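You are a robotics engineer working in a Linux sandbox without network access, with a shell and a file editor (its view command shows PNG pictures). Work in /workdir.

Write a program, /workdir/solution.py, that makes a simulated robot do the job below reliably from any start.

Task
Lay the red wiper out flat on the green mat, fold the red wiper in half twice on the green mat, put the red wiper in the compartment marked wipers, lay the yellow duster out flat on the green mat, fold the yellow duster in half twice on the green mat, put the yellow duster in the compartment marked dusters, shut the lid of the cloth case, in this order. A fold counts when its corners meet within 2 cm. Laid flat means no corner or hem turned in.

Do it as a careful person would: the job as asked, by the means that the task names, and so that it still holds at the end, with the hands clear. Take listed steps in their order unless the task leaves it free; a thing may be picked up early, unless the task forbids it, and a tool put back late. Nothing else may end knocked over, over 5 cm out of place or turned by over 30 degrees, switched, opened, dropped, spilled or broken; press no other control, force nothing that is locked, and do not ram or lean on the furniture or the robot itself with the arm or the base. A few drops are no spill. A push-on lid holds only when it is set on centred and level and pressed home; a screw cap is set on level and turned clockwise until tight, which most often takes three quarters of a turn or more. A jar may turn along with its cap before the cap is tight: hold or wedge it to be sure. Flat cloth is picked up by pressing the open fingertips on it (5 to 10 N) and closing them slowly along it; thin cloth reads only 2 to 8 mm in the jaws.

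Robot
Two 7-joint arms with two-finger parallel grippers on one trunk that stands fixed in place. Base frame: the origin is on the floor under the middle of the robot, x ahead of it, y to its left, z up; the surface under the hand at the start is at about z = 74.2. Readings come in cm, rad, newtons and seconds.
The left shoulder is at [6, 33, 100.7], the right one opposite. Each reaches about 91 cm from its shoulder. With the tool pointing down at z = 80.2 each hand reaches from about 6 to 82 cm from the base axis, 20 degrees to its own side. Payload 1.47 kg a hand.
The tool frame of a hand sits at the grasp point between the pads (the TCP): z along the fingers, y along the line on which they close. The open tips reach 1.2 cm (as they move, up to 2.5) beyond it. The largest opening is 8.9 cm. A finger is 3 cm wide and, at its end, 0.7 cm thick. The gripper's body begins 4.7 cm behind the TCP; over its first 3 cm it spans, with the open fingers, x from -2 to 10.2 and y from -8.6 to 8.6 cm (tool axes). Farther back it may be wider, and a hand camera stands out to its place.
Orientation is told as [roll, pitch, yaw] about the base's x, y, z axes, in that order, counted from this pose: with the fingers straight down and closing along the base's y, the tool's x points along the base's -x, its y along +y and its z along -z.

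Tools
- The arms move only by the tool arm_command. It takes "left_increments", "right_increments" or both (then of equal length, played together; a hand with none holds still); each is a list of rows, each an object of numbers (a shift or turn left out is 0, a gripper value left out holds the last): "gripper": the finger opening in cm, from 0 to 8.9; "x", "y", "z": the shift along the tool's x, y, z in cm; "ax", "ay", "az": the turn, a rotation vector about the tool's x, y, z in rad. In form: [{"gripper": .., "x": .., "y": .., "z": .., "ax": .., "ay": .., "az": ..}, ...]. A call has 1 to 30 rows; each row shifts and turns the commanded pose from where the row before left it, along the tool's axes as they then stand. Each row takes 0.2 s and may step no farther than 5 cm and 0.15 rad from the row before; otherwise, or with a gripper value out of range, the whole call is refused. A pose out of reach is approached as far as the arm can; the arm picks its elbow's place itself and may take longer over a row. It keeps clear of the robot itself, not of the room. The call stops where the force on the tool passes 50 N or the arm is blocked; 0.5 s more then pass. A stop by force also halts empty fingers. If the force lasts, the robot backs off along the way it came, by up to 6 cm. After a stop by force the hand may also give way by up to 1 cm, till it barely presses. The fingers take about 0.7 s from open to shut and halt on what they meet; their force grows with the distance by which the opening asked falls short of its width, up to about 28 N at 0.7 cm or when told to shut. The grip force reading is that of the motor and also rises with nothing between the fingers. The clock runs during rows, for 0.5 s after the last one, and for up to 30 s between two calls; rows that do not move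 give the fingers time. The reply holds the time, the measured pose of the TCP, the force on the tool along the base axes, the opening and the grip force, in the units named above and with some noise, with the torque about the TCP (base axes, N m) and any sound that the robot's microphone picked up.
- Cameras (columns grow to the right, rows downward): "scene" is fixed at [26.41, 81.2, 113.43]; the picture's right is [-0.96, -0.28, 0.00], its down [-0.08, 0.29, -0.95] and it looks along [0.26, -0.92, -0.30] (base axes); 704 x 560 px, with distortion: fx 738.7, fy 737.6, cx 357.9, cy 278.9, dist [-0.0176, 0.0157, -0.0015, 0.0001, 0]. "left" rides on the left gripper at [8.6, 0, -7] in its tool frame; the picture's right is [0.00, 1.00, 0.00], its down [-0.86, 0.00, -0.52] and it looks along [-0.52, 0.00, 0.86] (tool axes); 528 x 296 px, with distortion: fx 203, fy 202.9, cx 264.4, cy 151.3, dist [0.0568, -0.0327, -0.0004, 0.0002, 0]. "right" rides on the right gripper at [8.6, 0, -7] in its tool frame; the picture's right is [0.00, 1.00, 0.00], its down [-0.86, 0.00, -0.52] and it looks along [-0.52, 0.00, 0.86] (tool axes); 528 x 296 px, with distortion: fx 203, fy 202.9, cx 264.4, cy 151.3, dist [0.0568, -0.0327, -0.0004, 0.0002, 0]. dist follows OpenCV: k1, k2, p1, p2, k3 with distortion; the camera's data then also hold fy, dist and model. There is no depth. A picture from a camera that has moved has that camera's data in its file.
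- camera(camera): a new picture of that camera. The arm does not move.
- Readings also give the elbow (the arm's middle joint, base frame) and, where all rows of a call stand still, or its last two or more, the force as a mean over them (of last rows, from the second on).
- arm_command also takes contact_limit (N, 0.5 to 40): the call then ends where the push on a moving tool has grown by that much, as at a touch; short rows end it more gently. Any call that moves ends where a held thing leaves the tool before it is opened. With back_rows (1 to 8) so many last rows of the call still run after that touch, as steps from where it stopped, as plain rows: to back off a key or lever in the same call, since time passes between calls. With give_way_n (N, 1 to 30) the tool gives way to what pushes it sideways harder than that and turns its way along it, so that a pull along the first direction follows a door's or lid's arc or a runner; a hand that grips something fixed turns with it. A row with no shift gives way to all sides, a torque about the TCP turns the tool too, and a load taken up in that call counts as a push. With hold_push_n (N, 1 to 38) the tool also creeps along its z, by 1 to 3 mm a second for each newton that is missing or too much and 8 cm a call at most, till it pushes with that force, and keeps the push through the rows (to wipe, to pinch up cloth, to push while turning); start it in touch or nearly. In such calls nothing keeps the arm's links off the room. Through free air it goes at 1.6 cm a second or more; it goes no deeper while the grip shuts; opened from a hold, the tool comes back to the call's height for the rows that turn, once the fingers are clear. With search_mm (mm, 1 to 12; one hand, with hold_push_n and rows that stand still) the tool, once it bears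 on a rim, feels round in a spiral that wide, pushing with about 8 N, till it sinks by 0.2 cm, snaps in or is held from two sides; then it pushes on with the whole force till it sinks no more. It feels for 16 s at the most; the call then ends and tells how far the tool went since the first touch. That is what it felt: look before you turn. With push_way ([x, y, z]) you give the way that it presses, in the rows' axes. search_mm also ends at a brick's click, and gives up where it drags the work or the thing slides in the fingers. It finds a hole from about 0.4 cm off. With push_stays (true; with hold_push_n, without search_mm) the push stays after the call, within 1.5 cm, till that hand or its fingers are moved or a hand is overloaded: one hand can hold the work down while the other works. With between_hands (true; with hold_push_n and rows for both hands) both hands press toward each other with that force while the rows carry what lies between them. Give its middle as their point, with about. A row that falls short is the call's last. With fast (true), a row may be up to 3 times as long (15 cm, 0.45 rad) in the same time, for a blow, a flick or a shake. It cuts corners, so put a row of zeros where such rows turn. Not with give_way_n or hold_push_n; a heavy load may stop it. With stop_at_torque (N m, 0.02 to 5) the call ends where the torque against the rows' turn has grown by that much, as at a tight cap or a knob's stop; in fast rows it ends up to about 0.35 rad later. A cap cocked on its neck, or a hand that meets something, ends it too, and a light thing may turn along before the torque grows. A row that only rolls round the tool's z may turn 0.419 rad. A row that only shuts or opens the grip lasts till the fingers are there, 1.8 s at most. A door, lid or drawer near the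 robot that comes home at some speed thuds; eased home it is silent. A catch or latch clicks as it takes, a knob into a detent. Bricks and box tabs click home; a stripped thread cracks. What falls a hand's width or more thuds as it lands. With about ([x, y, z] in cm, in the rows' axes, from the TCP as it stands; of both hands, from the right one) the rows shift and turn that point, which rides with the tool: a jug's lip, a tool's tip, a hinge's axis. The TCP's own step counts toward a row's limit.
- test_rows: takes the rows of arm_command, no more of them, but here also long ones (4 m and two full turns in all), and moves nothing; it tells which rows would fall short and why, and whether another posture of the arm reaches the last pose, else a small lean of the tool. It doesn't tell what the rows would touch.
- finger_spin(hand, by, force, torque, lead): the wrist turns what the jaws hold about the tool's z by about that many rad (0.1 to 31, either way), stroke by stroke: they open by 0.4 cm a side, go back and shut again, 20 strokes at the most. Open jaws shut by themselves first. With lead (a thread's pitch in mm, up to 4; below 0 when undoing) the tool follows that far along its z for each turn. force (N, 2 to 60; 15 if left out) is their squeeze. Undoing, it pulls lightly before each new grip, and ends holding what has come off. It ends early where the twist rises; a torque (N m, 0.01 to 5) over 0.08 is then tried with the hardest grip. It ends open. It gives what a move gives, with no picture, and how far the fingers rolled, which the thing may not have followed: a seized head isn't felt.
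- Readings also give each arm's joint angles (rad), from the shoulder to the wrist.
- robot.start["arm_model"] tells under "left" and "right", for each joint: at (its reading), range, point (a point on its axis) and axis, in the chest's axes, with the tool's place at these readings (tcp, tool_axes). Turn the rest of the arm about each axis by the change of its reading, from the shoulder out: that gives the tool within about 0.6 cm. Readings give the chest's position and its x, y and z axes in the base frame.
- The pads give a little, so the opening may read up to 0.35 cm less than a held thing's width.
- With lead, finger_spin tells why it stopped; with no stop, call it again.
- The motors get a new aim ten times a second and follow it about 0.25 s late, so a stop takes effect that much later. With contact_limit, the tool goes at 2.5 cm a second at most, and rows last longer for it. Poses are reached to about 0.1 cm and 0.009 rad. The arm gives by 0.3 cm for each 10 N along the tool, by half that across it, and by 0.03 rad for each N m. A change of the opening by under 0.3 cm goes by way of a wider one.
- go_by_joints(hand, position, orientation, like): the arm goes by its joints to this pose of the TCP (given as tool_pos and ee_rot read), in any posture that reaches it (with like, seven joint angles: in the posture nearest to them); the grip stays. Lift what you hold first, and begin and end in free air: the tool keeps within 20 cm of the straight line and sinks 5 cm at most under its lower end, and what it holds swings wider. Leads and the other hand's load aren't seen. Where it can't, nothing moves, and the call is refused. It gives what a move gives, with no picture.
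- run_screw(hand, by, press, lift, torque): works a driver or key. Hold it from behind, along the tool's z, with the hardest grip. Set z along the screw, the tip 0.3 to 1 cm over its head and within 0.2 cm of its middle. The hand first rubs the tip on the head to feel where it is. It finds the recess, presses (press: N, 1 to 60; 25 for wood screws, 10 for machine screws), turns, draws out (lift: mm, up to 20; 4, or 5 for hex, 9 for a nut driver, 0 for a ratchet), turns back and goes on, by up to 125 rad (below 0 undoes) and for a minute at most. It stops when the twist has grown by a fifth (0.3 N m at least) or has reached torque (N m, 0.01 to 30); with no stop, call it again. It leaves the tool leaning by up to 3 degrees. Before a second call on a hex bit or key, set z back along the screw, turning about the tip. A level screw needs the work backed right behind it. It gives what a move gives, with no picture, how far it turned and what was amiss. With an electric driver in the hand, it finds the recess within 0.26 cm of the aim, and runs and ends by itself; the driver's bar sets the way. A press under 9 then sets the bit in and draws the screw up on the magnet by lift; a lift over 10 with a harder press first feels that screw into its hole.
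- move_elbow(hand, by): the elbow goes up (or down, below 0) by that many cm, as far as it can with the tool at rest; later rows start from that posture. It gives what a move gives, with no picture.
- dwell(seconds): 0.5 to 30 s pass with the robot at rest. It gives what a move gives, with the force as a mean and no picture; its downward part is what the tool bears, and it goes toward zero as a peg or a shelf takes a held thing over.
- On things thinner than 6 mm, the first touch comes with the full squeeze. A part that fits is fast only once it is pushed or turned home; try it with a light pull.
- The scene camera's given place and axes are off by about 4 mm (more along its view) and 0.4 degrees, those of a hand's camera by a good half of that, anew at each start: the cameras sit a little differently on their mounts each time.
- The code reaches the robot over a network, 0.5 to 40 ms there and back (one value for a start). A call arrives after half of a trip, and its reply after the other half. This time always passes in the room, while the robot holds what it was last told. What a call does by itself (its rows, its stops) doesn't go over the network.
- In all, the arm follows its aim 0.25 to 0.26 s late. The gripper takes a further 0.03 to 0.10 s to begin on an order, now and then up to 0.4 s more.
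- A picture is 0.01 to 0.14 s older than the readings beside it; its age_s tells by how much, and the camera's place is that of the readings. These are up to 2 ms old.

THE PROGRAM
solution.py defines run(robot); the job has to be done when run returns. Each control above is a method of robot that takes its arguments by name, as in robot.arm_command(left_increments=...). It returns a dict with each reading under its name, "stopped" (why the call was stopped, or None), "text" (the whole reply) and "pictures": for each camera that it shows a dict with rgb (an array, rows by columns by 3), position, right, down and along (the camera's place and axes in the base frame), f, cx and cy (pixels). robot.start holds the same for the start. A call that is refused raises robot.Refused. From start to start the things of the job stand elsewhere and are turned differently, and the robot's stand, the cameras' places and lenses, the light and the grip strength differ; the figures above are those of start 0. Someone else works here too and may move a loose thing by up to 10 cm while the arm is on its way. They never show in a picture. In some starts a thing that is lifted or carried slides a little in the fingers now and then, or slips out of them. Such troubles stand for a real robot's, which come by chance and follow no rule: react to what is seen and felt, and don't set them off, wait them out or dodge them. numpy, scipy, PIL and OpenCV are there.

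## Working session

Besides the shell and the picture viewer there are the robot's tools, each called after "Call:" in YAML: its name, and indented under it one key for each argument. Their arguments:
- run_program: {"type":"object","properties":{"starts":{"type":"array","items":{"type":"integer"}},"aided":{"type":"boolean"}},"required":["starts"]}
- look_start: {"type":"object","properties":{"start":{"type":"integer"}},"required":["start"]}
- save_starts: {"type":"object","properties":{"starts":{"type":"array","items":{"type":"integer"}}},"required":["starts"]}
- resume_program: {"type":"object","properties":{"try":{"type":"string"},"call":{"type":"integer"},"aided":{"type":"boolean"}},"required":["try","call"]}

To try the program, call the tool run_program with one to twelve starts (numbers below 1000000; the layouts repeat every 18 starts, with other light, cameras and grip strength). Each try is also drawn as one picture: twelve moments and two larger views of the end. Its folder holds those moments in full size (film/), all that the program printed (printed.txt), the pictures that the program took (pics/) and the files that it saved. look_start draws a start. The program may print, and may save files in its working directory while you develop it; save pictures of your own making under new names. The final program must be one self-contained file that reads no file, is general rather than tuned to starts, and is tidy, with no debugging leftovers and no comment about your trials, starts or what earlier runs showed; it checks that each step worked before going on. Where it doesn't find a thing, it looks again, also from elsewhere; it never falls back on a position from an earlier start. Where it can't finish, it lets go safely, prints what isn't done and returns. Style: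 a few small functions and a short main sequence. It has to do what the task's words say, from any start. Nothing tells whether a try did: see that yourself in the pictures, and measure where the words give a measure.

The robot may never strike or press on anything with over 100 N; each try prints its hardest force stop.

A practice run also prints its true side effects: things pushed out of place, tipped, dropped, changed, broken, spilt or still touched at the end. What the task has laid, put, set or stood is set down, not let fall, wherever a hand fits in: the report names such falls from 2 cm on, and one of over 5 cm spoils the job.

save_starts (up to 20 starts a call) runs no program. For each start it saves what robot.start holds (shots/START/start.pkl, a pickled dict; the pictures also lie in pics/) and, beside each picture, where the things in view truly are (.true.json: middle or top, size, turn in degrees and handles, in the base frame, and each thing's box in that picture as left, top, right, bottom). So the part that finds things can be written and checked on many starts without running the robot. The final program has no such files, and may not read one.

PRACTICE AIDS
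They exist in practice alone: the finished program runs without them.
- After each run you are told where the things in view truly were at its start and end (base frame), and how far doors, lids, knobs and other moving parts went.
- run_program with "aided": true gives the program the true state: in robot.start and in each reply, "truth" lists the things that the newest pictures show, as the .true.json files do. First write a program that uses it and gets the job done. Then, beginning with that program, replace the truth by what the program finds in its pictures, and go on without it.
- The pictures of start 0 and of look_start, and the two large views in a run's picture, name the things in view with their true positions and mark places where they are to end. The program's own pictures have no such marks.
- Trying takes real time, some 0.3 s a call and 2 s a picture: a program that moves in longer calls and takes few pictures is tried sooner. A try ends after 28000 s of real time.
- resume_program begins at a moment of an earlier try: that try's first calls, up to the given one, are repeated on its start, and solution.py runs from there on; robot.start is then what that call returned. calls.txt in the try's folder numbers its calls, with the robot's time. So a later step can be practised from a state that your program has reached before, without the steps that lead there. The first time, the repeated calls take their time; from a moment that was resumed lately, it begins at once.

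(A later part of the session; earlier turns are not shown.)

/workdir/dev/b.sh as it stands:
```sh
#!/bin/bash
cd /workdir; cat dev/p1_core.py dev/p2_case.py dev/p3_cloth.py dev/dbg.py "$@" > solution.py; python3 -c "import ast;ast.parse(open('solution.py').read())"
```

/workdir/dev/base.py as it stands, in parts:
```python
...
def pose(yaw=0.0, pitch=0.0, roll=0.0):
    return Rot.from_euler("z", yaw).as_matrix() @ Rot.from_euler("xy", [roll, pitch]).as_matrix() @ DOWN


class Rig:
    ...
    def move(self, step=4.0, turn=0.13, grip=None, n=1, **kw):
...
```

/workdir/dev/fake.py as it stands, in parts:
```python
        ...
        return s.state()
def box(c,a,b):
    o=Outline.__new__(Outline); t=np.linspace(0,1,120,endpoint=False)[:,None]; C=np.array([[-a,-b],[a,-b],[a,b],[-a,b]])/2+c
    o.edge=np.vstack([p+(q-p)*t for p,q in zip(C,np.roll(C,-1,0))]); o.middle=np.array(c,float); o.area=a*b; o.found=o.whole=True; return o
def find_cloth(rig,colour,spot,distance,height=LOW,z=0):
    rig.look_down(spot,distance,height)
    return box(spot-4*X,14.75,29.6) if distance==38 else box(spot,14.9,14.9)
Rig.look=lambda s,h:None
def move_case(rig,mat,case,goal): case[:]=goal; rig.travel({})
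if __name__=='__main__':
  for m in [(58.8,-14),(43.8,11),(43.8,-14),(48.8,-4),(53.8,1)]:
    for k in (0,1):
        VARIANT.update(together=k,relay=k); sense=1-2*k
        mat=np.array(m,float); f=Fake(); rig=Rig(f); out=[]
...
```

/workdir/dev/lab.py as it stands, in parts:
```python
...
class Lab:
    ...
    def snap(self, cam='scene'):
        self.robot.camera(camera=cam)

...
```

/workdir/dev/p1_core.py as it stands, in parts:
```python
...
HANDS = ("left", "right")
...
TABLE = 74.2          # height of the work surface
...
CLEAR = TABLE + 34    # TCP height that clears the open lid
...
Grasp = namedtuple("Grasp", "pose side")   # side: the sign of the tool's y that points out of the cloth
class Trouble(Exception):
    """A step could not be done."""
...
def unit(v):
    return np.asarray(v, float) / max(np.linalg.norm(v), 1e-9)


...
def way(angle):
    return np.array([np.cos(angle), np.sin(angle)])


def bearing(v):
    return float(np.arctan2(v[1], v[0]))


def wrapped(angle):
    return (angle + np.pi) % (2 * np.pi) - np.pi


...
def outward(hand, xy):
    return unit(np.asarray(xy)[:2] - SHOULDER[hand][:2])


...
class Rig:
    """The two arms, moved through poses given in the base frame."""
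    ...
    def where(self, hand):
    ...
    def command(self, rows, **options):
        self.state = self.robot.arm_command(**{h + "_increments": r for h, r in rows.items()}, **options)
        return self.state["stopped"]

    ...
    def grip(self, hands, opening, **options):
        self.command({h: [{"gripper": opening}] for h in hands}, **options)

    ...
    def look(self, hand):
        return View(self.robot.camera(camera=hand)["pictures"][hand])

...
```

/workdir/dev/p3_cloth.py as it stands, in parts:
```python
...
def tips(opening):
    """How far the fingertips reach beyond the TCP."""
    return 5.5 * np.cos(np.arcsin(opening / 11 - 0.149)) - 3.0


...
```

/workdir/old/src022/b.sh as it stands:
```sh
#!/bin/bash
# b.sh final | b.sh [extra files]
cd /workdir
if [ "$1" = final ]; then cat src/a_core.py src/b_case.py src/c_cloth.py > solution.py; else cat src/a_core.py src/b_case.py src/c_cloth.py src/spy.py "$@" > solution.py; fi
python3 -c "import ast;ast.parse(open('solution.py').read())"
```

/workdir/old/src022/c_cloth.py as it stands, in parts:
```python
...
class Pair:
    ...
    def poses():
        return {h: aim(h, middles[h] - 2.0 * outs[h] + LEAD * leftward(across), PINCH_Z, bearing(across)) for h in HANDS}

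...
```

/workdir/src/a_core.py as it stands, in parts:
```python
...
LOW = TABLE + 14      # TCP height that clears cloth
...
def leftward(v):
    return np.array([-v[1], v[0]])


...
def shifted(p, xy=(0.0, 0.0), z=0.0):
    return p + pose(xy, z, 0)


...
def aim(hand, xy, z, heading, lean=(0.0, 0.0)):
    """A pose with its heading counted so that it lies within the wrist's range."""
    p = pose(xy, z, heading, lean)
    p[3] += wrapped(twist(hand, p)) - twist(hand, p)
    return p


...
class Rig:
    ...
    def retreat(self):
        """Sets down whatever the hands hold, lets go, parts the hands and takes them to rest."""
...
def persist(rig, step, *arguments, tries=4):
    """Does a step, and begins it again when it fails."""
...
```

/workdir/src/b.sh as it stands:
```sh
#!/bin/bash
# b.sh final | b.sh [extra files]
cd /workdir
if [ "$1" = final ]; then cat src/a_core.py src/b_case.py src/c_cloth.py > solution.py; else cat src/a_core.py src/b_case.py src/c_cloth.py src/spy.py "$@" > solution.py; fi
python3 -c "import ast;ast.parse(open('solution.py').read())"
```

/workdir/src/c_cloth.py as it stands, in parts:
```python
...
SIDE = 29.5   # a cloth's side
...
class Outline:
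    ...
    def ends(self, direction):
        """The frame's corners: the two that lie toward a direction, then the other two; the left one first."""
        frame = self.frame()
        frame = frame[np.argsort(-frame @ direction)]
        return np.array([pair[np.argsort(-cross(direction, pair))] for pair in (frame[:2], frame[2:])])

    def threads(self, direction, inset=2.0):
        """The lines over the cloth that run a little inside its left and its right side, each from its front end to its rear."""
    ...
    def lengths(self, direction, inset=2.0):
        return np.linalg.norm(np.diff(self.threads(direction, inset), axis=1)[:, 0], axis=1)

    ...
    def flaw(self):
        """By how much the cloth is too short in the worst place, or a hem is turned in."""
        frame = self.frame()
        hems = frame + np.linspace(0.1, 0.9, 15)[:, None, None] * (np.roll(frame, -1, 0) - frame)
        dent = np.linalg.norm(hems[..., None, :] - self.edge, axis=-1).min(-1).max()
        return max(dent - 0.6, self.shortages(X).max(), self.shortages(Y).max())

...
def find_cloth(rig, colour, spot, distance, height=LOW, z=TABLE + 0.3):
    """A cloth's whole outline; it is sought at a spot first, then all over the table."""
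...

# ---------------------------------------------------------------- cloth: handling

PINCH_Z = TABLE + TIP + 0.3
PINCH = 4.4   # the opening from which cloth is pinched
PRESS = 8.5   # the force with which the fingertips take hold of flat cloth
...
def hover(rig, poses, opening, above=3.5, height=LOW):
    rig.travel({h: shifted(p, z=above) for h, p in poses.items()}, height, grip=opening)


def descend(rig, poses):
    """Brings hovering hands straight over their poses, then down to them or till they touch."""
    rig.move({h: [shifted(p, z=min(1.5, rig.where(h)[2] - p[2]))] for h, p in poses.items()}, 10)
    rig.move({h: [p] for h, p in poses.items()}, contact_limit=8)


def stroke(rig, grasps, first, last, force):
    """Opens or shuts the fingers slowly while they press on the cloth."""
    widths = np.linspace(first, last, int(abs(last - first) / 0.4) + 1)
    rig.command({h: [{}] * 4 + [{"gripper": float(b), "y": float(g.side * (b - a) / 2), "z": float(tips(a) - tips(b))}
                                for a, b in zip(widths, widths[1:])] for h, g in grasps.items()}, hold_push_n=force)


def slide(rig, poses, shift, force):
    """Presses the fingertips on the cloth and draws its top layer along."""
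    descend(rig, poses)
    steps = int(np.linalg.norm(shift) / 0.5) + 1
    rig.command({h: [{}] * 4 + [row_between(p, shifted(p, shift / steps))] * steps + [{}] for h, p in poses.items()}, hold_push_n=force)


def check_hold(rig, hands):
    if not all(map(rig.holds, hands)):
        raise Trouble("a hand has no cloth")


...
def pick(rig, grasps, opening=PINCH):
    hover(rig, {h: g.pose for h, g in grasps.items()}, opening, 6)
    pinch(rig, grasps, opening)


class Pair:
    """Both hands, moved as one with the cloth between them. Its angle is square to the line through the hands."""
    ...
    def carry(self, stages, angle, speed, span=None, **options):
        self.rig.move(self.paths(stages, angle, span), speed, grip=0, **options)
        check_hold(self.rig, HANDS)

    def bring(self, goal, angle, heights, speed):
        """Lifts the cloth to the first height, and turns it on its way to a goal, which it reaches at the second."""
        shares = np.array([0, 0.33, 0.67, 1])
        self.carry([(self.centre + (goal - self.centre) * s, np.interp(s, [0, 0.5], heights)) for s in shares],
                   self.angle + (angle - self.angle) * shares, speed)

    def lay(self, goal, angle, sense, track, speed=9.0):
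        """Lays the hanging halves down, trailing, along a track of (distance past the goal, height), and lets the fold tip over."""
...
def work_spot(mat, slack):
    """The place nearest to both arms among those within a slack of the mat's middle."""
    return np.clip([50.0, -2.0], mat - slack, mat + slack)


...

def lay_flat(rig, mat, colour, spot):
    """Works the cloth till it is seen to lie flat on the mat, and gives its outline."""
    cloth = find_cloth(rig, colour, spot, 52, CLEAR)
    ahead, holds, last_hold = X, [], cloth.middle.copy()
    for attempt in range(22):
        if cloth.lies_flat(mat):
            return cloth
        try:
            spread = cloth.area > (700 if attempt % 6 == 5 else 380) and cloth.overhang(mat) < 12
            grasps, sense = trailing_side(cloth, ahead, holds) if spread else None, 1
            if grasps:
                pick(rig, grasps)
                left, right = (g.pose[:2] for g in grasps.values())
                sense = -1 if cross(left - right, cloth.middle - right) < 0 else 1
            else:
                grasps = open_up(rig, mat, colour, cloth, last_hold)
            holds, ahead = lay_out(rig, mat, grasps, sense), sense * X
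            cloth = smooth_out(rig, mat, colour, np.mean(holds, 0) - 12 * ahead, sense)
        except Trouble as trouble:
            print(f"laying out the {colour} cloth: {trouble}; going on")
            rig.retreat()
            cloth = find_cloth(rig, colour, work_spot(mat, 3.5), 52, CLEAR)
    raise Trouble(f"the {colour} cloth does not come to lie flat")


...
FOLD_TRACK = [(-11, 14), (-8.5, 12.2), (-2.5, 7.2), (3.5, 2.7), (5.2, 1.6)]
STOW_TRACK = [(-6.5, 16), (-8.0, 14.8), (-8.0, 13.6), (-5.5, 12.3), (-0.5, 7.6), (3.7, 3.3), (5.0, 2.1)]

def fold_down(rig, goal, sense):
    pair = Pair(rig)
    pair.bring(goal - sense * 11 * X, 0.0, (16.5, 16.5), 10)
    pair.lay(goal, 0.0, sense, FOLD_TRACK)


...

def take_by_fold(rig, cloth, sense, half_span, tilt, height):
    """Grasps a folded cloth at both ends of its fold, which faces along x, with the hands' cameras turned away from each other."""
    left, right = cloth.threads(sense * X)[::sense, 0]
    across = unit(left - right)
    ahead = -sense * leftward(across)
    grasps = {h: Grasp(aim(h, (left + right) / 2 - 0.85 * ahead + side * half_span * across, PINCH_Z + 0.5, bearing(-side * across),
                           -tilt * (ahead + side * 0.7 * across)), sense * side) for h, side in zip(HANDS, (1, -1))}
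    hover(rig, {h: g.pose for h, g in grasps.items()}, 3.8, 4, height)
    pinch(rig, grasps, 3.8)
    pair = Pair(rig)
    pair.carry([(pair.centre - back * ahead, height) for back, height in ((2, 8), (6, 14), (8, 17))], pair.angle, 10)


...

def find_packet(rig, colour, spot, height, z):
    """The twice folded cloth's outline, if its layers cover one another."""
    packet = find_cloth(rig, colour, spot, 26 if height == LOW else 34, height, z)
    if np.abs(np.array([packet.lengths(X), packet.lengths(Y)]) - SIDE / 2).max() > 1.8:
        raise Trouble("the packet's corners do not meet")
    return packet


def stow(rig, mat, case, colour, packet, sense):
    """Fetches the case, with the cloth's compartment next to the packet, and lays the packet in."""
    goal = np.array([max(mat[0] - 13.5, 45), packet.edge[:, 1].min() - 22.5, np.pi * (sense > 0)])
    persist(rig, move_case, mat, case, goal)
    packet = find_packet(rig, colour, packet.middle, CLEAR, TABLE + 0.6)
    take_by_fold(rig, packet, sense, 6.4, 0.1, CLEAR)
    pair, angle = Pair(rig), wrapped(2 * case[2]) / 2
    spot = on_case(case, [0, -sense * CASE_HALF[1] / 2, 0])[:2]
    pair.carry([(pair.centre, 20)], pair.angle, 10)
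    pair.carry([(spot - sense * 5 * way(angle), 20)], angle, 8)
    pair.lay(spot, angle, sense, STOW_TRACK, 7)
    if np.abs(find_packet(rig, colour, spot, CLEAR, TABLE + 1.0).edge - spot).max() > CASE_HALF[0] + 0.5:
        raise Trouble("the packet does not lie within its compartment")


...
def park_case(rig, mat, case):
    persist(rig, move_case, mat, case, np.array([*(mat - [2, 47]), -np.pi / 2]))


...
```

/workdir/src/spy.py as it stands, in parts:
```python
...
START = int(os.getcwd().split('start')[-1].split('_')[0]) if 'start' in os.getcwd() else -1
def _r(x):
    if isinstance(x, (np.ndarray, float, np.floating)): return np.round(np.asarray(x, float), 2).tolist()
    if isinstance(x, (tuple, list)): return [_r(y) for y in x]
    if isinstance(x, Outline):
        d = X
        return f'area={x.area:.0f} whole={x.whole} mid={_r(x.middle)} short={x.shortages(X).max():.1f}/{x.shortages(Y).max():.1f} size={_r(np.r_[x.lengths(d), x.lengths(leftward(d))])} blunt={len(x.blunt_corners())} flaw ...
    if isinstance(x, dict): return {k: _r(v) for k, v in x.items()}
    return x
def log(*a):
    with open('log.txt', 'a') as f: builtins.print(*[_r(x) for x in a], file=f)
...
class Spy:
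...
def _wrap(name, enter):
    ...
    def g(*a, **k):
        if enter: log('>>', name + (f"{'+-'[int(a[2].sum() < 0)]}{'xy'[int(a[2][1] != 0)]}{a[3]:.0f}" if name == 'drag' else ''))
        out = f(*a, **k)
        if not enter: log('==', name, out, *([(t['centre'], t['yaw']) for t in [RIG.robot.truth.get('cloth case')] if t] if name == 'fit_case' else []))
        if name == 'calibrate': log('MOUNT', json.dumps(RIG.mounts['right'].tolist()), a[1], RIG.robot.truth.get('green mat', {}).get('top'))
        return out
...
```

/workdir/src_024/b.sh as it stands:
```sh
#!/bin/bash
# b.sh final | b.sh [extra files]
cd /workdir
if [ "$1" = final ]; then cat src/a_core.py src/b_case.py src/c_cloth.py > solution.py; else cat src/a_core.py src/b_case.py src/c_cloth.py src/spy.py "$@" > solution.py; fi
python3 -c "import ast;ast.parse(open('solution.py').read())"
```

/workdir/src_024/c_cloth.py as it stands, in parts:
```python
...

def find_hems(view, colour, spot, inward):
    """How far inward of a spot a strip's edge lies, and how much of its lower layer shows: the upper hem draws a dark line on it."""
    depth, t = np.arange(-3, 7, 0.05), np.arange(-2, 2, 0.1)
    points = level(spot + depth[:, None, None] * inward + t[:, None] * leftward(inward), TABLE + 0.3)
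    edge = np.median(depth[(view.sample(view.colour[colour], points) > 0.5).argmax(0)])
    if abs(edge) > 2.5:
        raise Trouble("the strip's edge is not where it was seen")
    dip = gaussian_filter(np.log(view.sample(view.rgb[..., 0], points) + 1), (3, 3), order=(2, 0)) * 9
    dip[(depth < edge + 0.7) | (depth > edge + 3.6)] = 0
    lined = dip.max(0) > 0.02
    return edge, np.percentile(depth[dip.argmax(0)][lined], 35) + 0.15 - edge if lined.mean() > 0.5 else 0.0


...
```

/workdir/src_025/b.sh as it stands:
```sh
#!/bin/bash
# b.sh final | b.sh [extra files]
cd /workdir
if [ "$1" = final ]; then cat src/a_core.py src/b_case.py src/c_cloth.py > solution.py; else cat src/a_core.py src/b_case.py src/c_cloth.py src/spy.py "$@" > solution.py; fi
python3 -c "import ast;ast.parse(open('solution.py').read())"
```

```bash
cd /workdir && python3 dev/ev.py 027 | cut -c1-230; python3 dev/ev.py 025 | grep -v "fell short" | grep '\[' | cut -c1-100
```

```text
0 #287 t627 t0r0 [14.7 14.5 31.2 29.6] FAILED the corners of the first fold do not meet
0 #349 t764 t1r0 [14.4 14.6 31.0 30.2] FAILED the corners of the first fold do not meet
0 #516 t1141 t0r1 [14.8 14.7 30.4 30.2] w0.25/0.22 [14.9 14.8 30.9 29.9] FAILED the corners of the first fold do not meet
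1 #87 t200 t0r1 [14.8 14.7 29.8 30.3] w0.25/0.24 [14.8 14.8 29.9 29.8] |2 w0.19/0.2 [16.2 16.0 13.9 14.7] |S [16.1 16.1 13.9 14.9] w0.21/0.32 [10.3 14.4 17.7 18.2] FAILED the packet's corners do not meet
2 #195 t430 t1r0 [14.7 14.7 29.9 29.5] |2 w0.19/0.29 [15.6 14.8 15.0 15.4] |S [15.8 14.8 14.9 15.4] w0.24/0.48 [7.6 13.3 21.2 12.6] FAILED the packet's corners do not meet
3 #122 t281 t1r1 [14.7 14.9 30.2 29.4] w0.23/0.27 [14.8 14.7 30.2 29.3] |2 FAILED a move was stopped (stopped in row 13 (left hand): the held thing le
3 #202 t471 t0r0 [14.9 14.7 29.8 29.4] |2 w0.21/0.35 [15.9 16.6 14.3 14.6] FAILED the packet's corners do not meet
3 #400 t940 t1r0 [14.9 14.6 30.1 29.3] |2 w0.28/0.22 [16.2 15.1 14.9 12.6] FAILED the packet's corners do not meet
3 #515 t1200 t0r1 [14.7 14.8 30.0 29.7] w0.22/0.26 [14.8 14.8 30.1 29.9] |2 w0.19/0.28 [15.5 16.0 14.5 14.8] |S [15.3 16.0 14.4 14.8] w1.16/0.18 [13.9 14.1 14.0 15.1] FAILED the packet does not lie within its compartment
4 #119 t260 t0r1 [14.7 15.0 30.5 29.8] w0.23/0.25 [14.8 14.9 30.4 29.2] |2 w0.2/0.23 [15.8 15.0 14.9 15.0] |S [15.6 14.9 14.9 14.9] w0.33/0.33 [16.1 16.1 14.7 15.1]
7 #106 t237 t0r0 [14.7 15.0 30.6 30.2] |2 w0.21/0.29 [17.7 15.5 14.4 16.5] FAILED the packet's corners do not meet
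7 #277 t632 t1r0 [14.7 14.3 30.4 29.9] |2 w0.28/0.23 [16.6 15.5 14.3 14.5] FAILED the packet's corners do not meet
7 #410 t949 t0r1 [14.8 14.7 30.9 29.8] FAILED the corners of the first fold do not meet
7 #450 t1041 t1r1 [14.8 14.7 30.5 30.1] w0.33/0.24 [14.9 14.8 30.4 29.9] |2 w0.27/0.21 [16.5 15.9 15.3 14.3] |S [16.2 15.6 15.1 14.4] w0.46/0.24 [15.4 14.7 15.2 16.8] FAILED the packet's corners do not meet
8 #115 t264 t1r1 [14.8 14.6 29.8 29.7] w0.25/0.26 [14.6 14.7 30.1 29.4] |2 w0.3/0.24 [15.7 15.3 12.8 14.8] FAILED the packet's corners do not meet
9 #127 t281 t1r0 [14.7 15.0 30.5 30.2] |2 w0.2/0.28 [11.4 0.0 0.5 17.2] FAILED the packet's corners do not meet
9 #227 t517 t0r1 [14.8 14.9 30.7 30.6] FAILED the corners of the first fold do not meet
9 #306 t695 t1r1 FAILED a move was stopped (stopped in row 6 (right hand): the held thing le
9 #317 t718 t0r0 [15.0 15.1 30.5 29.9] |2 w0.22/0.27 [15.9 17.0 14.9 14.9] FAILED the packet's corners do not meet
9 #615 t1376 t1r0 [14.9 14.9 30.3 30.0] |2 w0.2/0.37 [15.2 15.7 14.6 15.1] |S [15.1 15.6 14.4 15.2] w0.39/0.49 [15.2 15.3 14.8 15.4]
10 #127 t289 t0r0 [14.9 14.7 29.6 29.3] |2 w0.2/0.46 [15.1 15.8 14.6 13.8] |S [15.1 15.9 14.7 13.8] w0.36/0.48 [15.0 14.2 15.2 14.9]
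13 #95 t216 t0r1 [14.8 14.7 30.3 29.9] w0.24/0.25 [14.8 15.0 30.2 30.0] |2 w0.22/0.26 [15.3 14.0 14.7 15.1] |S [15.1 14.0 14.7 15.0] w0.4/0.34 [14.8 13.7 14.6 14.8]
14 #113 t251 t1r0 [14.6 14.6 30.2 29.7] |2 w0.24/0.26 [15.7 14.4 13.2 14.9] |S [15.6 14.4 13.2 14.9] w0.18/0.28 [11.3 14.1 16.9 14.1] FAILED the packet's corners do not meet
15 #146 t338 t1r1 [14.7 14.8 30.2 30.0] w0.22/0.23 [14.9 14.9 30.1 29.6] |2 w0.21/0.19 [17.9 14.7 15.0 19.4] FAILED the packet's corners do not meet
15 #297 t693 t0r0 [14.8 14.8 30.5 29.3] |2 w0.16/1.04 [16.6 14.7 14.4 16.9] FAILED the packet's corners do not meet
15 #417 t976 t1r0 [14.7 14.4 29.8 29.4] |2 FAILED a move was stopped (stopped in row 3 (left hand): the held thing lef
15 #492 t1146 t0r1 [14.3 14.1 30.0 30.0] w0.27/0.25 [14.1 14.6 30.1 29.6] |2 w0.19/0.28 [15.9 15.1 14.3 14.3] |S [15.9 15.0 14.2 14.3] w0.31/1.03 [14.4 16.3 13.3 11.3] FAILED the packet's corners do not meet
0 #612 t1388  [14.9 14.5 29.9 29.5] |2 w0.22/0.39 [15.3 15.6 14.7 14.6] [15.0 15.2 14.3 14.6] [15.3 
1 #788 t1749  [14.7 14.8 29.9 30.2] |2 w0.24/0.34 [13.7 16.9 14.1 14.7]
2 #109 t246  [14.6 14.8 31.1 30.0] FAILED the corners of the first fold do not meet
2 #148 t342  [14.7 14.8 30.9 29.8] FAILED the corners of the first fold do not meet
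2 #187 t434  [14.8 14.9 30.6 30.1] |2 FAILED a move was stopped (stopped in row 30 (right hand): the
2 #689 t1608  [14.8 14.9 30.5 29.9] |2 w0.2/0.27 [16.3 14.8 17.1 15.1]
5 #518 t1192  [13.9 15.0 30.6 29.9] FAILED the corners of the first fold do not meet
7 #804 t1822  [14.7 14.8 29.6 29.7] |2 w0.36/0.39 [15.0 15.6 14.7 12.1]
10 #529 t1199  [14.5 14.2 30.5 29.6] |2 FAILED a hand has no cloth
10 #706 t1590  [14.5 14.7 29.7 29.5] |2 w0.18/0.45 [15.6 15.4 14.8 14.6]
11 #244 t561  [14.9 14.8 30.9 29.6] FAILED the corners of the first fold do not meet
11 #572 t1319  [15.0 15.0 29.9 29.9] |2 w0.22/0.42 [15.8 15.5 15.0 15.1] [15.7 15.6 15.1 15.4] [20.7
12 #136 t304  [15.0 14.7 30.1 29.8] |2 w0.23/0.42 [14.3 15.4 16.9 15.1] [14.5 15.2 17.0 14.9] [15.5 
12 #694 t1588  [14.1 14.7 30.6 29.6] |2 w0.27/0.25 [15.4 14.8 15.2 15.6]
14 #377 t829  [14.7 14.8 30.0 29.5] |2 FAILED a move was stopped (stopped in row 7 (right hand): the
14 #824 t1841  [14.6 14.2 30.1 29.8] |2 w0.68/0.3 [15.3 16.3 14.3 15.4] [15.2 16.0 14.5 15.0] [14.8 
15 #217 t483  [14.8 15.0 30.5 29.7] |2 FAILED a hand has no cloth
15 #789 t1776  [14.9 14.1 30.0 29.7] |2 w0.21/0.71 [15.1 15.2 14.8 15.0]
16 #779 t1759  [14.7 14.7 30.2 29.9] |2 w0.21/0.52 [14.6 14.2 15.2 15.8]
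```

```bash
cd /workdir && cp -r src src_027 && python3 - <<'EOF'
s=open('src/c_cloth.py').read(); old=open('src_025/c_cloth.py').read()
fh=old[old.index('def find_hems'):old.index('# ---------------------------------------------------------------- cloth: handling')]
s=s.replace('# ---------------------------------------------------------------- cloth: handling', fh+'# ---------------------------------------------------------------- cloth: handling')
# stroke with feed for leaning hands
s=s.replace('''def stroke(rig, grasps, first, last, force):
    """Opens or shuts the fingers slowly while they press on the cloth."""
    widths = np.linspace(first, last, int(abs(last - first) / 0.4) + 1)
    rig.command({h: [{}] * 4 + [{"gripper": float(b), "y": float(g.side * (b - a) / 2), "z": float(tips(a) - tips(b))}
                                for a, b in zip(widths, widths[1:])] for h, g in grasps.items()}, hold_push_n=force)
''','''def stroke(rig, grasps, first, last, force, tilt=0.0):
    """Opens or shuts the fingers slowly while they press on the cloth; the lower finger of a tilted hand keeps its height."""
    widths = np.linspace(first, last, int(abs(last - first) / 0.4) + 1)
    rig.command({h: [{}] * 4 + [{"gripper": float(b), "y": float(g.side * (b - a) / 2), "z": float(tips(a) - tips(b) + tilt * (a - b))}
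                                for a, b in zip(widths, widths[1:])] for h, g in grasps.items()}, hold_push_n=force)
''')
s=s.replace('''    def bring(self, goal''','''    def rock(self, centre, height, angle):
        """Tilts the line through the hands to and fro, so that the hanging layers settle alike."""
        tilts = np.array([0, 0.2, -0.14, 0.07, 0])
        paths = self.paths([(centre, height)] * len(tilts), angle)
        self.rig.move({h: [shifted(p, (np.cos(t) - 1) * (p[:2] - centre), side * np.sin(t) * self.span / 2) for p, t in zip(paths[h], tilts)]
                       for h, side in zip(HANDS, (1, -1))}, 6, grip=0)

    def bring(self, goal''')
s=s.replace('''def lay_flat(rig, mat, colour, spot):''','''def lay_flat(rig, mat, colour, spot, sense):''')
s=s.replace('''ahead, holds, last_hold = X, [], cloth.middle.copy()''','''ahead, holds, last_hold = way(strip_place(mat)[1]), [], cloth.middle + [3 * sense, 3]''')
s=s.replace("lay_flat(rig, mat, colour, spot)\n        try","lay_flat(rig, mat, colour, spot, sense)\n        try")
a=s.index('def fold_down'); b=s.index('def find_packet')
s=s[:a]+'''def strip_place(mat):
    """Where the strip is laid and the way its fold faces, so that both arms have room for the second fold."""
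    spot = work_spot(mat, np.array([3.0, 5.0]))
    return spot, np.clip(bearing(outward("right", spot)) + 0.55, 0.96, 1.31)


def fold_down(rig, goal, angle, sense):
    pair, start = Pair(rig), goal - sense * 11 * way(angle)
    pair.bring(start, angle, (16.5, 16.5), 10)
    if VARIANT["rock"]:
        pair.rock(start, 18.5, angle)
    pair.lay(goal, angle, sense, FOLD_TRACK)


def fold_first(rig, mat, colour, cloth):
    """Folds the flat cloth into a strip, and gives the strip's outline."""
    middles = cloth.threads(X).mean(1)
    heading = bearing(middles[0] - middles[1])
    pick(rig, {h: Grasp(aim(h, middle, PINCH_Z, heading), 0) for h, middle in zip(HANDS, middles)})
    spot, angle = strip_place(mat)
    fold_down(rig, spot, angle, 1)
    strip = find_cloth(rig, colour, spot, 38)
    if np.abs(strip.lengths(way(angle)) - SIDE / 2).max() > 0.8 or np.abs(strip.lengths(leftward(way(angle))) - 30).max() > 1.2:
        raise Trouble("the corners of the first fold do not meet")
    return strip


def bare_hem(rig, colour, hem, inward):
    """Slides the strip's upper layer back till a fingertip fits on the lower hem; gives the pose on that hem and the width bared."""
    hover(rig, {"right": shifted(hem, 3.5 * inward)}, PINCH)
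    for _ in range(5):
        edge, bared = find_hems(rig.look("right"), colour, hem[:2], inward)
        if 1.4 < bared < 2.5:
            return shifted(hem, edge * inward), bared
        slide(rig, {"right": shifted(hem, (edge + bared + 2.0) * inward)}, (1.9 - bared + 0.5 * np.sign(1.9 - bared)) * inward, 5.0)
        rig.move({"right": [shifted(rig.where("right"), z=1.5), shifted(hem, 3.5 * inward, 3.5)]}, 8)
    raise Trouble("the strip's lower hem cannot be bared")


def gather(rig, poses):
    """Pinches up a ridge and keeps the hands down."""
    hover(rig, poses, PINCH)
    if "left" in poses: snap(rig, "left", "l")
    descend(rig, poses)
    stroke(rig, {h: Grasp(p, 0) for h, p in poses.items()}, PINCH, 0, PRESS)
    rig.grip(poses, 0)
    check_hold(rig, poses)


def fold_second(rig, mat, colour, strip, sense):
    """Folds the strip into a packet whose new fold faces along x, in the given sense; gives the packet's outline.

    On the mat a pinch takes the top layer alone. So the open edge is pinched up by its bared lower hem,
    the upper layer is slid home over the ridge that this leaves, and the ridge is then taken with both layers.
    """
    hem, fold = strip.threads(leftward(way(strip_place(mat)[1]))).mean(1)
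    inward = unit(fold - hem)
    left = {"left": aim("left", fold + (3.5 - VARIANT["cover"]) * inward, PINCH_Z + 0.1, bearing(-inward))}
    if VARIANT["when"] == "first":
        gather(rig, left)
    hem, bared = bare_hem(rig, colour, aim("right", hem - 2.0 * inward, PINCH_Z + 0.1, bearing(inward)), inward)
    lower, upper = shifted(hem, (bared - 1.9) * inward), shifted(hem, (bared + 0.2) * inward, 0.1)
    gather(rig, {"right": lower, **(left if VARIANT["when"] == "with" else {})})
    log("LOWER", bared, rig.opening("right"))
    rig.move({"right": [shifted(lower, z=0.2)]}, 5)
    rig.grip(["right"], 2.4)
    rig.move({"right": [shifted(p, z=4.1) for p in (lower, upper)]}, 6)
    snap(rig, "right", "a")
    slide(rig, {"right": upper}, hem[:2] - upper[:2], 5.0)
    snap(rig, "right", "b")
    stroke(rig, {"right": Grasp(hem, 0)}, 2.4, 0, 5.0)
    rig.grip(["right"], 0)
    if VARIANT["when"] == "after":
        gather(rig, left)
    rig.move({h: [shifted(rig.where(h), z=TABLE + 5.2 - rig.where(h)[2])] for h in HANDS}, 5, grip=0)
    log("JAWS", [rig.opening(h) for h in HANDS])
    snap(rig, "right", "d"); snap(rig, "left", "m")
    check_hold(rig, HANDS)
    spot = np.clip([47.5, 10.0], mat - 11.5, mat + 11.5)
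    fold_down(rig, spot, 0.0, sense)
    return find_packet(rig, colour, spot, LOW, TABLE + 0.6)


def take_packet(rig, packet, sense, height):
    """Scoops the packet's fold up against a pressing finger, at both of its ends, and lifts it till it hangs."""
    left, right = packet.threads(sense * X)[::sense, 0]
    across, tilt, opening = unit(left - right), VARIANT["tilt"], 3.8
    ahead = -sense * leftward(across)
    grasps = {h: Grasp(aim(h, (left + right) / 2 - (1.05 - 2 * tilt) * ahead + side * 6.4 * across, PINCH_Z + 0.5, bearing(-side * across),
                           -tilt * ahead - side * 0.07 * across), sense * side) for h, side in zip(HANDS, (1, -1))}
    hover(rig, {h: g.pose for h, g in grasps.items()}, opening, 4, height)
    descend(rig, {h: g.pose for h, g in grasps.items()})
    snap(rig, "left", "s")
    stroke(rig, grasps, opening, 0, PRESS, tilt)
    rig.grip(grasps, 0)
    rig.move({h: [rig.where(h) + pose(-2.5 * (tilt - 0.1) * ahead, 2.5, 0, (tilt - 0.1) * ahead)] for h in HANDS}, 5, grip=0)
    log("TAKE", [rig.opening(h) for h in HANDS])
    snap(rig, "left", "t"); snap(rig, "right", "u")
    check_hold(rig, HANDS)
    pair = Pair(rig)
    pair.carry([(pair.centre - back * ahead, height) for back, height in ((2, 8), (6, 14), (8, 17))], pair.angle, 10)


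'''+s[b:]
s=s.replace("take_by_fold(rig, packet, sense, 6.4, 0.1, CLEAR)","take_packet(rig, packet, sense, CLEAR)")
open('src/c_cloth.py','w').write(s)
p=open('src/spy.py').read()
p=p.replace('take_by_fold','take_packet')
p=p.replace("d = X\n","d = way(STRIP_DIR[0]) if 330 < x.area < 520 else X\n        fr = x.ends(d); skew = np.linalg.norm(fr[0,0]-fr[1,1]) - np.linalg.norm(fr[0,1]-fr[1,0])\n")
p=p.replace("flaw={x.flaw():.2f}'","flaw={x.flaw():.2f} skew={skew:.2f}'")
p=p.replace("def _r(x):","STRIP_DIR = [1.05]\ndef snap(rig, hand, name):\n    log('SNAP', name); rig.look(hand)\ndef _r(x):")
p=p.replace("        if name == 'calibrate': log(","        if name == 'calibrate': STRIP_DIR[0] = strip_place(a[1])[1]\n        if name == 'calibrate': log(")
open('src/spy.py','w').write(p)
EOF
cat > dev/x6.py <<'EOF'

VARIANT = {}
class Late(Exception): pass
_lay_out = lay_out
def lay_out(rig, *a):
    if time.time() - rig.robot.t0 > 3100: raise Late()
    return _lay_out(rig, *a)
SIDES = [("after", 1.5), ("with", 1.0), ("first", 1.4), ("after", 1.0)]
def experiment(robot):
    rig = Rig(robot)
    rig.retreat()
    mat, home = persist(rig, survey)
    case = home.copy()
    colour, sense = (("red", 1), ("yellow", -1))[START % 2]
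    park_case(rig, mat, case)
    persist(rig, calibrate, mat)
    i = ORDER.index(START)
    spot, k, j = mat + [0.0, 38.0], i, i // 2
    with suppress(Late):
        while time.time() - rig.robot.t0 < 2900:
            try:
                cloth = lay_flat(rig, mat, colour, spot, sense)
                spot = mat
                VARIANT.update(when=SIDES[k % 4][0], cover=SIDES[k % 4][1], rock=(k + i // 4) % 2); log('VARIANT', VARIANT)
                strip = fold_first(rig, mat, colour, cloth)
                k += 1
                packet = fold_second(rig, mat, colour, strip, sense)
                place = np.clip([47.5, 10.0], mat - 11.5, mat + 11.5)
                for _ in range(2):
                    VARIANT.update(tilt=(0.2, 0.3, 0.12)[j % 3]); j += 1; log('TILT', VARIANT['tilt'])
                    if time.time() - rig.robot.t0 > 2700:
                        stow(rig, mat, case, colour, packet, sense)
                        return
                    take_packet(rig, packet, sense, LOW)
                    pair = Pair(rig)
                    pair.carry([(place - sense * 5 * X, 19.5)], 0.0, 8)
                    pair.lay(place, 0.0, sense, [(a, b - 0.4) for a, b in STOW_TRACK], 7)
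                    packet = find_packet(rig, colour, place, LOW, TABLE + 0.6)
            except Trouble as e:
                log('FAILED', e); rig.retreat()
                if abs(wrapped(case[2] + np.pi / 2)) > 0.3: return
ORDER = [0, 1, 2, 3, 4, 7, 8, 9, 10, 13, 14, 15]
EOF
python3 - <<'EOF'
s=open('/workdir/dev/fake.py').read()
s=s.replace("def box(c,a,b):","def box(c,a,b,th=0):").replace("C=np.array([[-a,-b],[a,-b],[a,b],[-a,b]])/2+c","C=np.array([[-a,-b],[a,-b],[a,b],[-a,b]])/2@np.array([way(th),leftward(way(th))])+c")
s=s.replace("box(spot-4*X,14.75,29.6) if","box(spot,14.75,29.6,strip_place(mat)[1]) if")
s=s.replace("Rig.look=lambda s,h:None","Rig.look=lambda s,h:None\nlog=snap=lambda *a:None\nHEMS=[0]\ndef find_hems(*a):\n    HEMS[0]+=1; return 0.0,(0.0 if HEMS[0]%2 else 1.9)\nRig.holds=lambda s,h:s.robot.w[h]<1")
s=s.replace("VARIANT.update(together=k,relay=k)","VARIANT.update(when=('first','after')[k],cover=1.4,rock=1,tilt=.3)")
open('/workdir/dev/fake.py','w').write(s)
EOF
python3 dev/fake.py; src/b.sh dev/x6.py
```

```text
(58.8, -14) 0 [41.9 62.3  2.1  7.5] [34.  59.6  2.9 -0.5] [27.3 62.1  2.8  3.2]
(58.8, -14) 1 [41.9 62.3  2.1  7.5] [33.9 59.5  2.9  3.7] [22.5 59.7  2.8  3.2]
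(43.8, 11) 0 [27.3 62.3  2.4  7.3] [30.4 55.5  2.9 -0.5] [32.4 62.1  2.6  3.2]
(43.8, 11) 1 [27.3 62.3  2.4  7.3] [30.2 59.4  2.9  3.7] [23.8 53.5  2.7  3.2]
(43.8, -14) 0 [36.  59.5  2.1  6.8] [33.6 59.6  2.9 -0.5] [27.1 62.1  2.8  3.2]
(43.8, -14) 1 [36.  59.5  2.1  6.8] [33.6 56.   2.9  3.7] [22.2 59.5  2.8  3.2]
(48.8, -4) 0 [34.8 62.1  2.3  7.5] [31.5 56.2  2.9 -0.5] [31.2 62.2  2.7  3.2]
(48.8, -4) 1 [34.8 62.1  2.3  7.5] [31.3 58.1  2.9  3.7] [24.5 52.9  2.7  3.2]
(53.8, 1) 0 [35.5 62.   2.3  7.5] [30.4 55.5  2.9 -0.5] [32.4 62.1  2.6  3.2]
(53.8, 1) 1 [35.5 62.   2.3  7.5] [30.2 59.4  2.9  3.7] [23.8 53.5  2.7  3.2]
```

```bash
cd /workdir && sed -i 's/SIDES = .*/SIDES = [("after", 1.5), ("with", 1.0), ("after", 1.0)]/; s/SIDES\[k % 4\]/SIDES[k % 3]/g; s|rock=(k + i // 4) % 2|rock=(k + i // 6) % 2|' dev/x6.py && src/b.sh dev/x6.py && grep -n "SIDES" dev/x6.py && python3 -m pyflakes solution.py 2>&1 | head
```

```text
8:SIDES = [("after", 1.5), ("with", 1.0), ("after", 1.0)]
24:                VARIANT.update(when=SIDES[k % 3][0], cover=SIDES[k % 3][1], rock=(k + i // 6) % 2); log('VARIANT', VARIANT)
python3.13: No module named pyflakes
```

Call:
run_program:
  starts: [0,1,2,3,4,7,8,9,10,13,14,15]
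  aided: true

```text
start 0: the program ran to its end; ended at 1156 s after 531 calls; force stops 0; side effects: none; picture: runs/028_start0/film.png
truly, at the start (base frame, cm): red wiper middle [48.5, 18.7, 75.9]; green mat top [58.7, -14.0, 74.2], turned -90.0 degrees; compartment marked wipers top [71.9, -22.1, 74.6], turned 113.0 degrees; yellow duster middle [67.9, 23.5, 76.0]; compartment marked dusters top [54.5, -29.7, 74.6], turned 113.0 degrees; cloth case lid middle [57.8, -13.5, 88.9], turned to 110.0 degrees (shut 0.0, open 110.0); cloth case middle [63.2, -25.9, 76.4], turned 113.0 degrees
truly, at the end (base frame, cm): red wiper middle [45.7, -22.7, 75.4]; green mat top [58.7, -14.0, 74.2], turned -90.0 degrees; compartment marked wipers top [45.4, -22.9, 74.6], turned -180.0 degrees; yellow duster middle [67.9, 23.5, 76.0]; compartment marked dusters top [45.4, -41.9, 74.6], turned -180.0 degrees; cloth case lid middle [31.9, -32.4, 88.9], turned to 110.0 degrees (shut 0.0, open 110.0); cloth case middle [45.4, -32.4, 76.4], turned -180.0 degrees
truly, parts that move: cloth case lid turns from 0 (shut) to 110 (open) degrees: 110 at the start, 110 to 110 on the way, 110 at the end

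start 1: the program ran to its end; ended at 1032 s after 472 calls; force stops 0; side effects: wc duster is still touched; picture: runs/028_start1/film.png
truly, at the start (base frame, cm): red wiper middle [43.1, 23.7, 76.0]; green mat top [53.8, -9.0, 74.2], turned -90.0 degrees; compartment marked wipers top [41.0, -49.5, 74.5], turned -8.0 degrees; yellow duster middle [67.2, 27.4, 75.8]; compartment marked dusters top [43.6, -30.7, 74.6], turned -8.0 degrees; cloth case lid middle [55.7, -42.0, 88.8], turned to 110.0 degrees (shut 0.0, open 110.0); cloth case middle [42.3, -40.1, 76.4], turned -8.0 degrees
truly, at the end (base frame, cm): red wiper middle [43.1, 23.7, 76.0]; green mat top [53.8, -9.0, 74.2], turned -90.0 degrees; yellow duster middle [52.2, 2.6, 75.4]; probe fixture leaflet middle [61.9, 21.0, 52.3], turned -90.0 degrees
truly, parts that move: cloth case lid turns from 0 (shut) to 110 (open) degrees: 110 at the start, 110 to 110 on the way, 110 at the end

start 2: the program ran to its end; ended at 1209 s after 533 calls; force stops 0; side effects: none; picture: runs/028_start2/film.png
truly, at the start (base frame, cm): red wiper middle [30.3, 44.1, 76.2]; green mat top [43.8, 11.0, 74.2], turned -90.0 degrees; compartment marked wipers top [43.7, -28.5, 74.4], turned -106.0 degrees; yellow duster middle [58.2, 44.0, 76.0]; compartment marked dusters top [61.9, -33.7, 74.4], turned -106.0 degrees; cloth case middle [52.8, -31.1, 76.2], turned -106.0 degrees
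truly, at the end (base frame, cm): red wiper middle [44.8, -11.4, 75.2]; green mat top [43.8, 11.0, 74.2], turned -90.0 degrees; compartment marked wipers top [45.0, -12.0, 74.6], turned 180.0 degrees; yellow duster middle [58.2, 44.0, 76.0]; compartment marked dusters top [45.0, -31.0, 74.5], turned 180.0 degrees; cloth case lid middle [31.5, -21.5, 88.8], turned to 110.0 degrees (shut 0.0, open 110.0); cloth case middle [45.0, -21.5, 76.4], turned 180.0 degrees
truly, parts that move: cloth case lid turns from 0 (shut) to 110 (open) degrees: 110 at the start, 110 to 110 on the way, 110 at the end

start 3: the program ran to its end; ended at 1158 s after 525 calls; force stops 0; side effects: none; picture: runs/028_start3/film.png
truly, at the start (base frame, cm): red wiper middle [33.7, 24.1, 76.1]; green mat top [43.8, -14.0, 74.2], turned -90.0 degrees; compartment marked wipers top [40.0, -30.2, 74.6], turned -28.0 degrees; yellow duster middle [56.7, 27.2, 75.5]; compartment marked dusters top [49.0, -13.5, 74.6], turned -28.0 degrees; cloth case lid middle [56.4, -28.3, 88.9], turned to 110.0 degrees (shut 0.0, open 110.0); cloth case middle [44.5, -21.9, 76.4], turned -28.0 degrees
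truly, at the end (base frame, cm): red wiper middle [33.7, 24.1, 76.1]; green mat top [43.8, -14.0, 74.2], turned -90.0 degrees; compartment marked wipers top [32.2, -60.3, 74.4], turned -90.0 degrees; yellow duster middle [46.8, -9.3, 74.6]; compartment marked dusters top [51.2, -60.2, 74.4], turned -90.0 degrees; cloth case lid middle [41.8, -73.8, 88.7], turned to 110.0 degrees (shut 0.0, open 110.0); cloth case middle [41.7, -60.2, 76.2], turned -90.0 degrees
truly, parts that move: cloth case lid turns from 0 (shut) to 110 (open) degrees: 110 at the start, 110 to 110 on the way, 110 at the end

start 4: the program ran to its end; ended at 1200 s after 536 calls; force stops 0; side effects: wc wiper is still touched; picture: runs/028_start4/film.png
truly, at the start (base frame, cm): red wiper middle [41.8, 29.9, 76.0]; green mat top [53.8, -9.0, 74.2], turned -90.0 degrees; compartment marked wipers top [63.1, -26.8, 74.6], turned -155.0 degrees; yellow duster middle [64.9, 25.8, 76.0]; compartment marked dusters top [71.1, -44.0, 74.5], turned -155.0 degrees; cloth case lid middle [54.9, -41.2, 88.8], turned to 110.0 degrees (shut 0.0, open 110.0); cloth case middle [67.1, -35.4, 76.4], turned -155.0 degrees
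truly, at the end (base frame, cm): red wiper middle [52.4, -4.5, 74.7]; green mat top [53.8, -9.0, 74.2], turned -90.0 degrees; yellow duster middle [64.9, 25.8, 76.0]; cloth case middle [51.9, -55.7, 76.2], turned -90.0 degrees
truly, parts that move: cloth case lid turns from 0 (shut) to 110 (open) degrees: 110 at the start, 110 to 110 on the way, 110 at the end

start 7: the program ran to its end; ended at 1060 s after 486 calls; force stops 0; side effects: none; picture: runs/028_start7/film.png
truly, at the start (base frame, cm): red wiper middle [39.5, 33.1, 75.9]; green mat top [48.8, -4.0, 74.2], turned -90.0 degrees; compartment marked wipers top [62.7, -32.1, 74.6], turned 154.0 degrees; yellow duster middle [61.4, 27.5, 76.0]; compartment marked dusters top [54.3, -49.2, 74.5], turned 154.0 degrees; cloth case lid middle [46.3, -34.8, 88.8], turned to 110.0 degrees (shut 0.0, open 110.0); cloth case middle [58.5, -40.7, 76.4], turned 154.0 degrees
truly, at the end (base frame, cm): red wiper middle [39.5, 33.1, 75.9]; green mat top [48.8, -4.0, 74.2], turned -90.0 degrees; compartment marked wipers top [45.2, -32.5, 74.6], turned 0.0 degrees; yellow duster middle [45.0, -13.9, 75.2]; compartment marked dusters top [45.2, -13.5, 74.6], turned 0.0 degrees; cloth case lid middle [58.7, -23.0, 88.9], turned to 110.0 degrees (shut 0.0, open 110.0); cloth case middle [45.2, -23.0, 76.4], turned 0.0 degrees
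truly, parts that move: cloth case lid turns from 0 (shut) to 110 (open) degrees: 110 at the start, 110 to 110 on the way, 110 at the end

start 8: the program ran to its end; ended at 1132 s after 506 calls; force stops 0; side effects: none; picture: runs/028_start8/film.png
truly, at the start (base frame, cm): red wiper middle [35.8, 27.7, 75.9]; green mat top [48.8, -9.0, 74.2], turned -90.0 degrees; compartment marked wipers top [46.6, -35.9, 74.6], turned 5.0 degrees; yellow duster middle [60.5, 26.7, 76.1]; compartment marked dusters top [45.0, -16.9, 74.6], turned 5.0 degrees; cloth case lid middle [59.3, -25.2, 88.9], turned to 110.0 degrees (shut 0.0, open 110.0); cloth case middle [45.8, -26.4, 76.4], turned 5.0 degrees
truly, at the end (base frame, cm): red wiper middle [45.0, -18.0, 75.5]; green mat top [48.8, -9.0, 74.2], turned -90.0 degrees; compartment marked wipers top [45.0, -18.7, 74.6], turned 180.0 degrees; yellow duster middle [60.5, 26.7, 76.1]; compartment marked dusters top [45.0, -37.7, 74.6], turned 180.0 degrees; cloth case lid middle [31.5, -28.2, 88.9], turned to 110.0 degrees (shut 0.0, open 110.0); cloth case middle [45.0, -28.2, 76.4], turned 180.0 degrees
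truly, parts that move: cloth case lid turns from 0 (shut) to 110 (open) degrees: 110 at the start, 110 to 110 on the way, 110 at the end

start 9: the program ran to its end; ended at 1223 s after 562 calls; force stops 0; side effects: none; picture: runs/028_start9/film.png
truly, at the start (base frame, cm): red wiper middle [45.4, 18.0, 75.9]; green mat top [58.8, -14.0, 74.2], turned -90.0 degrees; compartment marked wipers top [72.1, -13.6, 74.6], turned -167.0 degrees; yellow duster middle [67.2, 21.4, 75.8]; compartment marked dusters top [76.5, -32.0, 74.6], turned -167.0 degrees; cloth case lid middle [61.1, -25.9, 88.9], turned to 110.0 degrees (shut 0.0, open 110.0); cloth case middle [74.3, -22.8, 76.4], turned -167.0 degrees
truly, at the end (base frame, cm): red wiper middle [45.4, 18.0, 75.9]; green mat top [58.8, -14.0, 74.2], turned -90.0 degrees; compartment marked wipers top [45.3, -43.6, 74.6], turned 0.0 degrees; yellow duster middle [45.2, -24.9, 75.2]; compartment marked dusters top [45.4, -24.6, 74.6], turned 0.0 degrees; cloth case lid middle [58.9, -34.1, 88.9], turned to 110.0 degrees (shut 0.0, open 110.0); cloth case middle [45.4, -34.1, 76.4], turned 0.0 degrees
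truly, parts that move: cloth case lid turns from 0 (shut) to 110 (open) degrees: 110 at the start, 110 to 110 on the way, 110 at the end

start 10: the program ran to its end; ended at 1076 s after 488 calls; force stops 0; side effects: none; picture: runs/028_start10/film.png
truly, at the start (base frame, cm): red wiper middle [41.6, 31.8, 75.6]; green mat top [53.7, -4.0, 74.2], turned -90.0 degrees; compartment marked wipers top [54.9, -18.3, 74.6], turned 29.0 degrees; yellow duster middle [63.4, 32.0, 75.8]; compartment marked dusters top [45.7, -1.7, 74.6], turned 29.0 degrees; cloth case lid middle [62.2, -3.5, 88.9], turned to 110.0 degrees (shut 0.0, open 110.0); cloth case middle [50.3, -10.0, 76.4], turned 29.0 degrees
truly, at the end (base frame, cm): red wiper middle [45.9, -12.2, 75.5]; green mat top [53.7, -4.0, 74.2], turned -90.0 degrees; compartment marked wipers top [45.2, -13.2, 74.6], turned 180.0 degrees; yellow duster middle [63.4, 32.0, 75.8]; compartment marked dusters top [45.1, -32.2, 74.6], turned 180.0 degrees; cloth case lid middle [31.6, -22.7, 88.9], turned to 110.0 degrees (shut 0.0, open 110.0)
truly, parts that move: cloth case lid turns from 0 (shut) to 110 (open) degrees: 110 at the start, 110 to 110 on the way, 110 at the end

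start 13: the program ran to its end; ended at 954 s after 448 calls; force stops 0; side effects: wc duster is still touched; picture: runs/028_start13/film.png
truly, at the start (base frame, cm): red wiper middle [46.0, 31.0, 76.0]; green mat top [58.8, -4.0, 74.2], turned -90.0 degrees; compartment marked wipers top [62.7, -48.6, 74.5], turned 7.0 degrees; yellow duster middle [68.6, 36.2, 75.8]; compartment marked dusters top [60.4, -29.7, 74.6], turned 7.0 degrees; cloth case lid middle [75.0, -37.6, 88.8], turned to 110.0 degrees (shut 0.0, open 110.0); cloth case middle [61.5, -39.2, 76.4], turned 7.0 degrees
truly, at the end (base frame, cm): red wiper middle [46.0, 31.0, 76.0]; green mat top [58.8, -4.0, 74.2], turned -90.0 degrees; compartment marked wipers top [47.2, -50.4, 74.4], turned -90.0 degrees; yellow duster middle [58.3, 6.2, 75.6]; compartment marked dusters top [66.2, -50.4, 74.4], turned -90.0 degrees
truly, parts that move: cloth case lid turns from 0 (shut) to 110 (open) degrees: 110 at the start, 110 to 110 on the way, 110 at the end

start 14: the program ran to its end; ended at 130 s after 69 calls; force stops 0; side effects: none; picture: runs/028_start14/film.png
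truly, at the start (base frame, cm): red wiper middle [40.0, 35.6, 76.2]; green mat top [53.7, 1.0, 74.2], turned -90.0 degrees; compartment marked wipers top [73.5, -45.7, 74.4], turned 72.0 degrees; yellow duster middle [67.6, 38.7, 75.8]; compartment marked dusters top [55.4, -39.9, 74.4], turned 72.0 degrees; cloth case lid middle [68.5, -29.9, 88.7], turned to 110.0 degrees (shut 0.0, open 110.0)
truly, at the end (base frame, cm): red wiper middle [40.0, 35.6, 76.2]; green mat top [53.7, 1.0, 74.2], turned -90.0 degrees; compartment marked wipers top [73.7, -45.8, 74.4], turned 72.0 degrees; yellow duster middle [67.6, 38.7, 75.8]; compartment marked dusters top [55.6, -40.0, 74.4], turned 72.0 degrees; cloth case lid middle [68.1, -32.3, 89.2], turned to 96.9 degrees (shut 0.0, open 110.0); cloth case middle [64.7, -42.9, 76.2], turned 72.0 degrees
truly, parts that move: cloth case lid turns from 0 (shut) to 110 (open) degrees: 110 at the start, 96.9 to 110 on the way, 96.9 at the end
t
    return step(rig, *arguments)
  File "solution.py", line 517, in move_case
    case[:] = find_case(rig, case)
              ~~~~~~~~~^^^^^^^^^^^
  File "solution.py", line 494, in find_case
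    raise Trouble("the open case is not to be seen")
<run_path>.Trouble: the open case is not to be seen

start 15: the program ran to its end; ended at 1052 s after 495 calls; force stops 0; side effects: wc duster is still touched; picture: runs/028_start15/film.png
truly, at the start (base frame, cm): red wiper middle [35.9, 26.4, 76.0]; compartment marked wipers top [56.3, -14.2, 74.6], turned 174.0 degrees; yellow duster middle [56.9, 20.0, 75.8]; compartment marked dusters top [54.3, -33.1, 74.6], turned 174.0 degrees; cloth case lid middle [41.9, -22.2, 88.9], turned to 110.0 degrees (shut 0.0, open 110.0); cloth case middle [55.3, -23.7, 76.4], turned 174.0 degrees
truly, at the end (base frame, cm): red wiper middle [35.9, 26.4, 76.0]; green mat top [48.8, -14.0, 74.2], turned -90.0 degrees; yellow duster middle [63.6, -10.1, 75.3]; cloth case middle [47.1, -60.9, 76.2], turned -89.0 degrees
truly, parts that move: cloth case lid turns from 0 (shut) to 110 (open) degrees: 110 at the start, 110 to 110 on the way, 110 at the end
```

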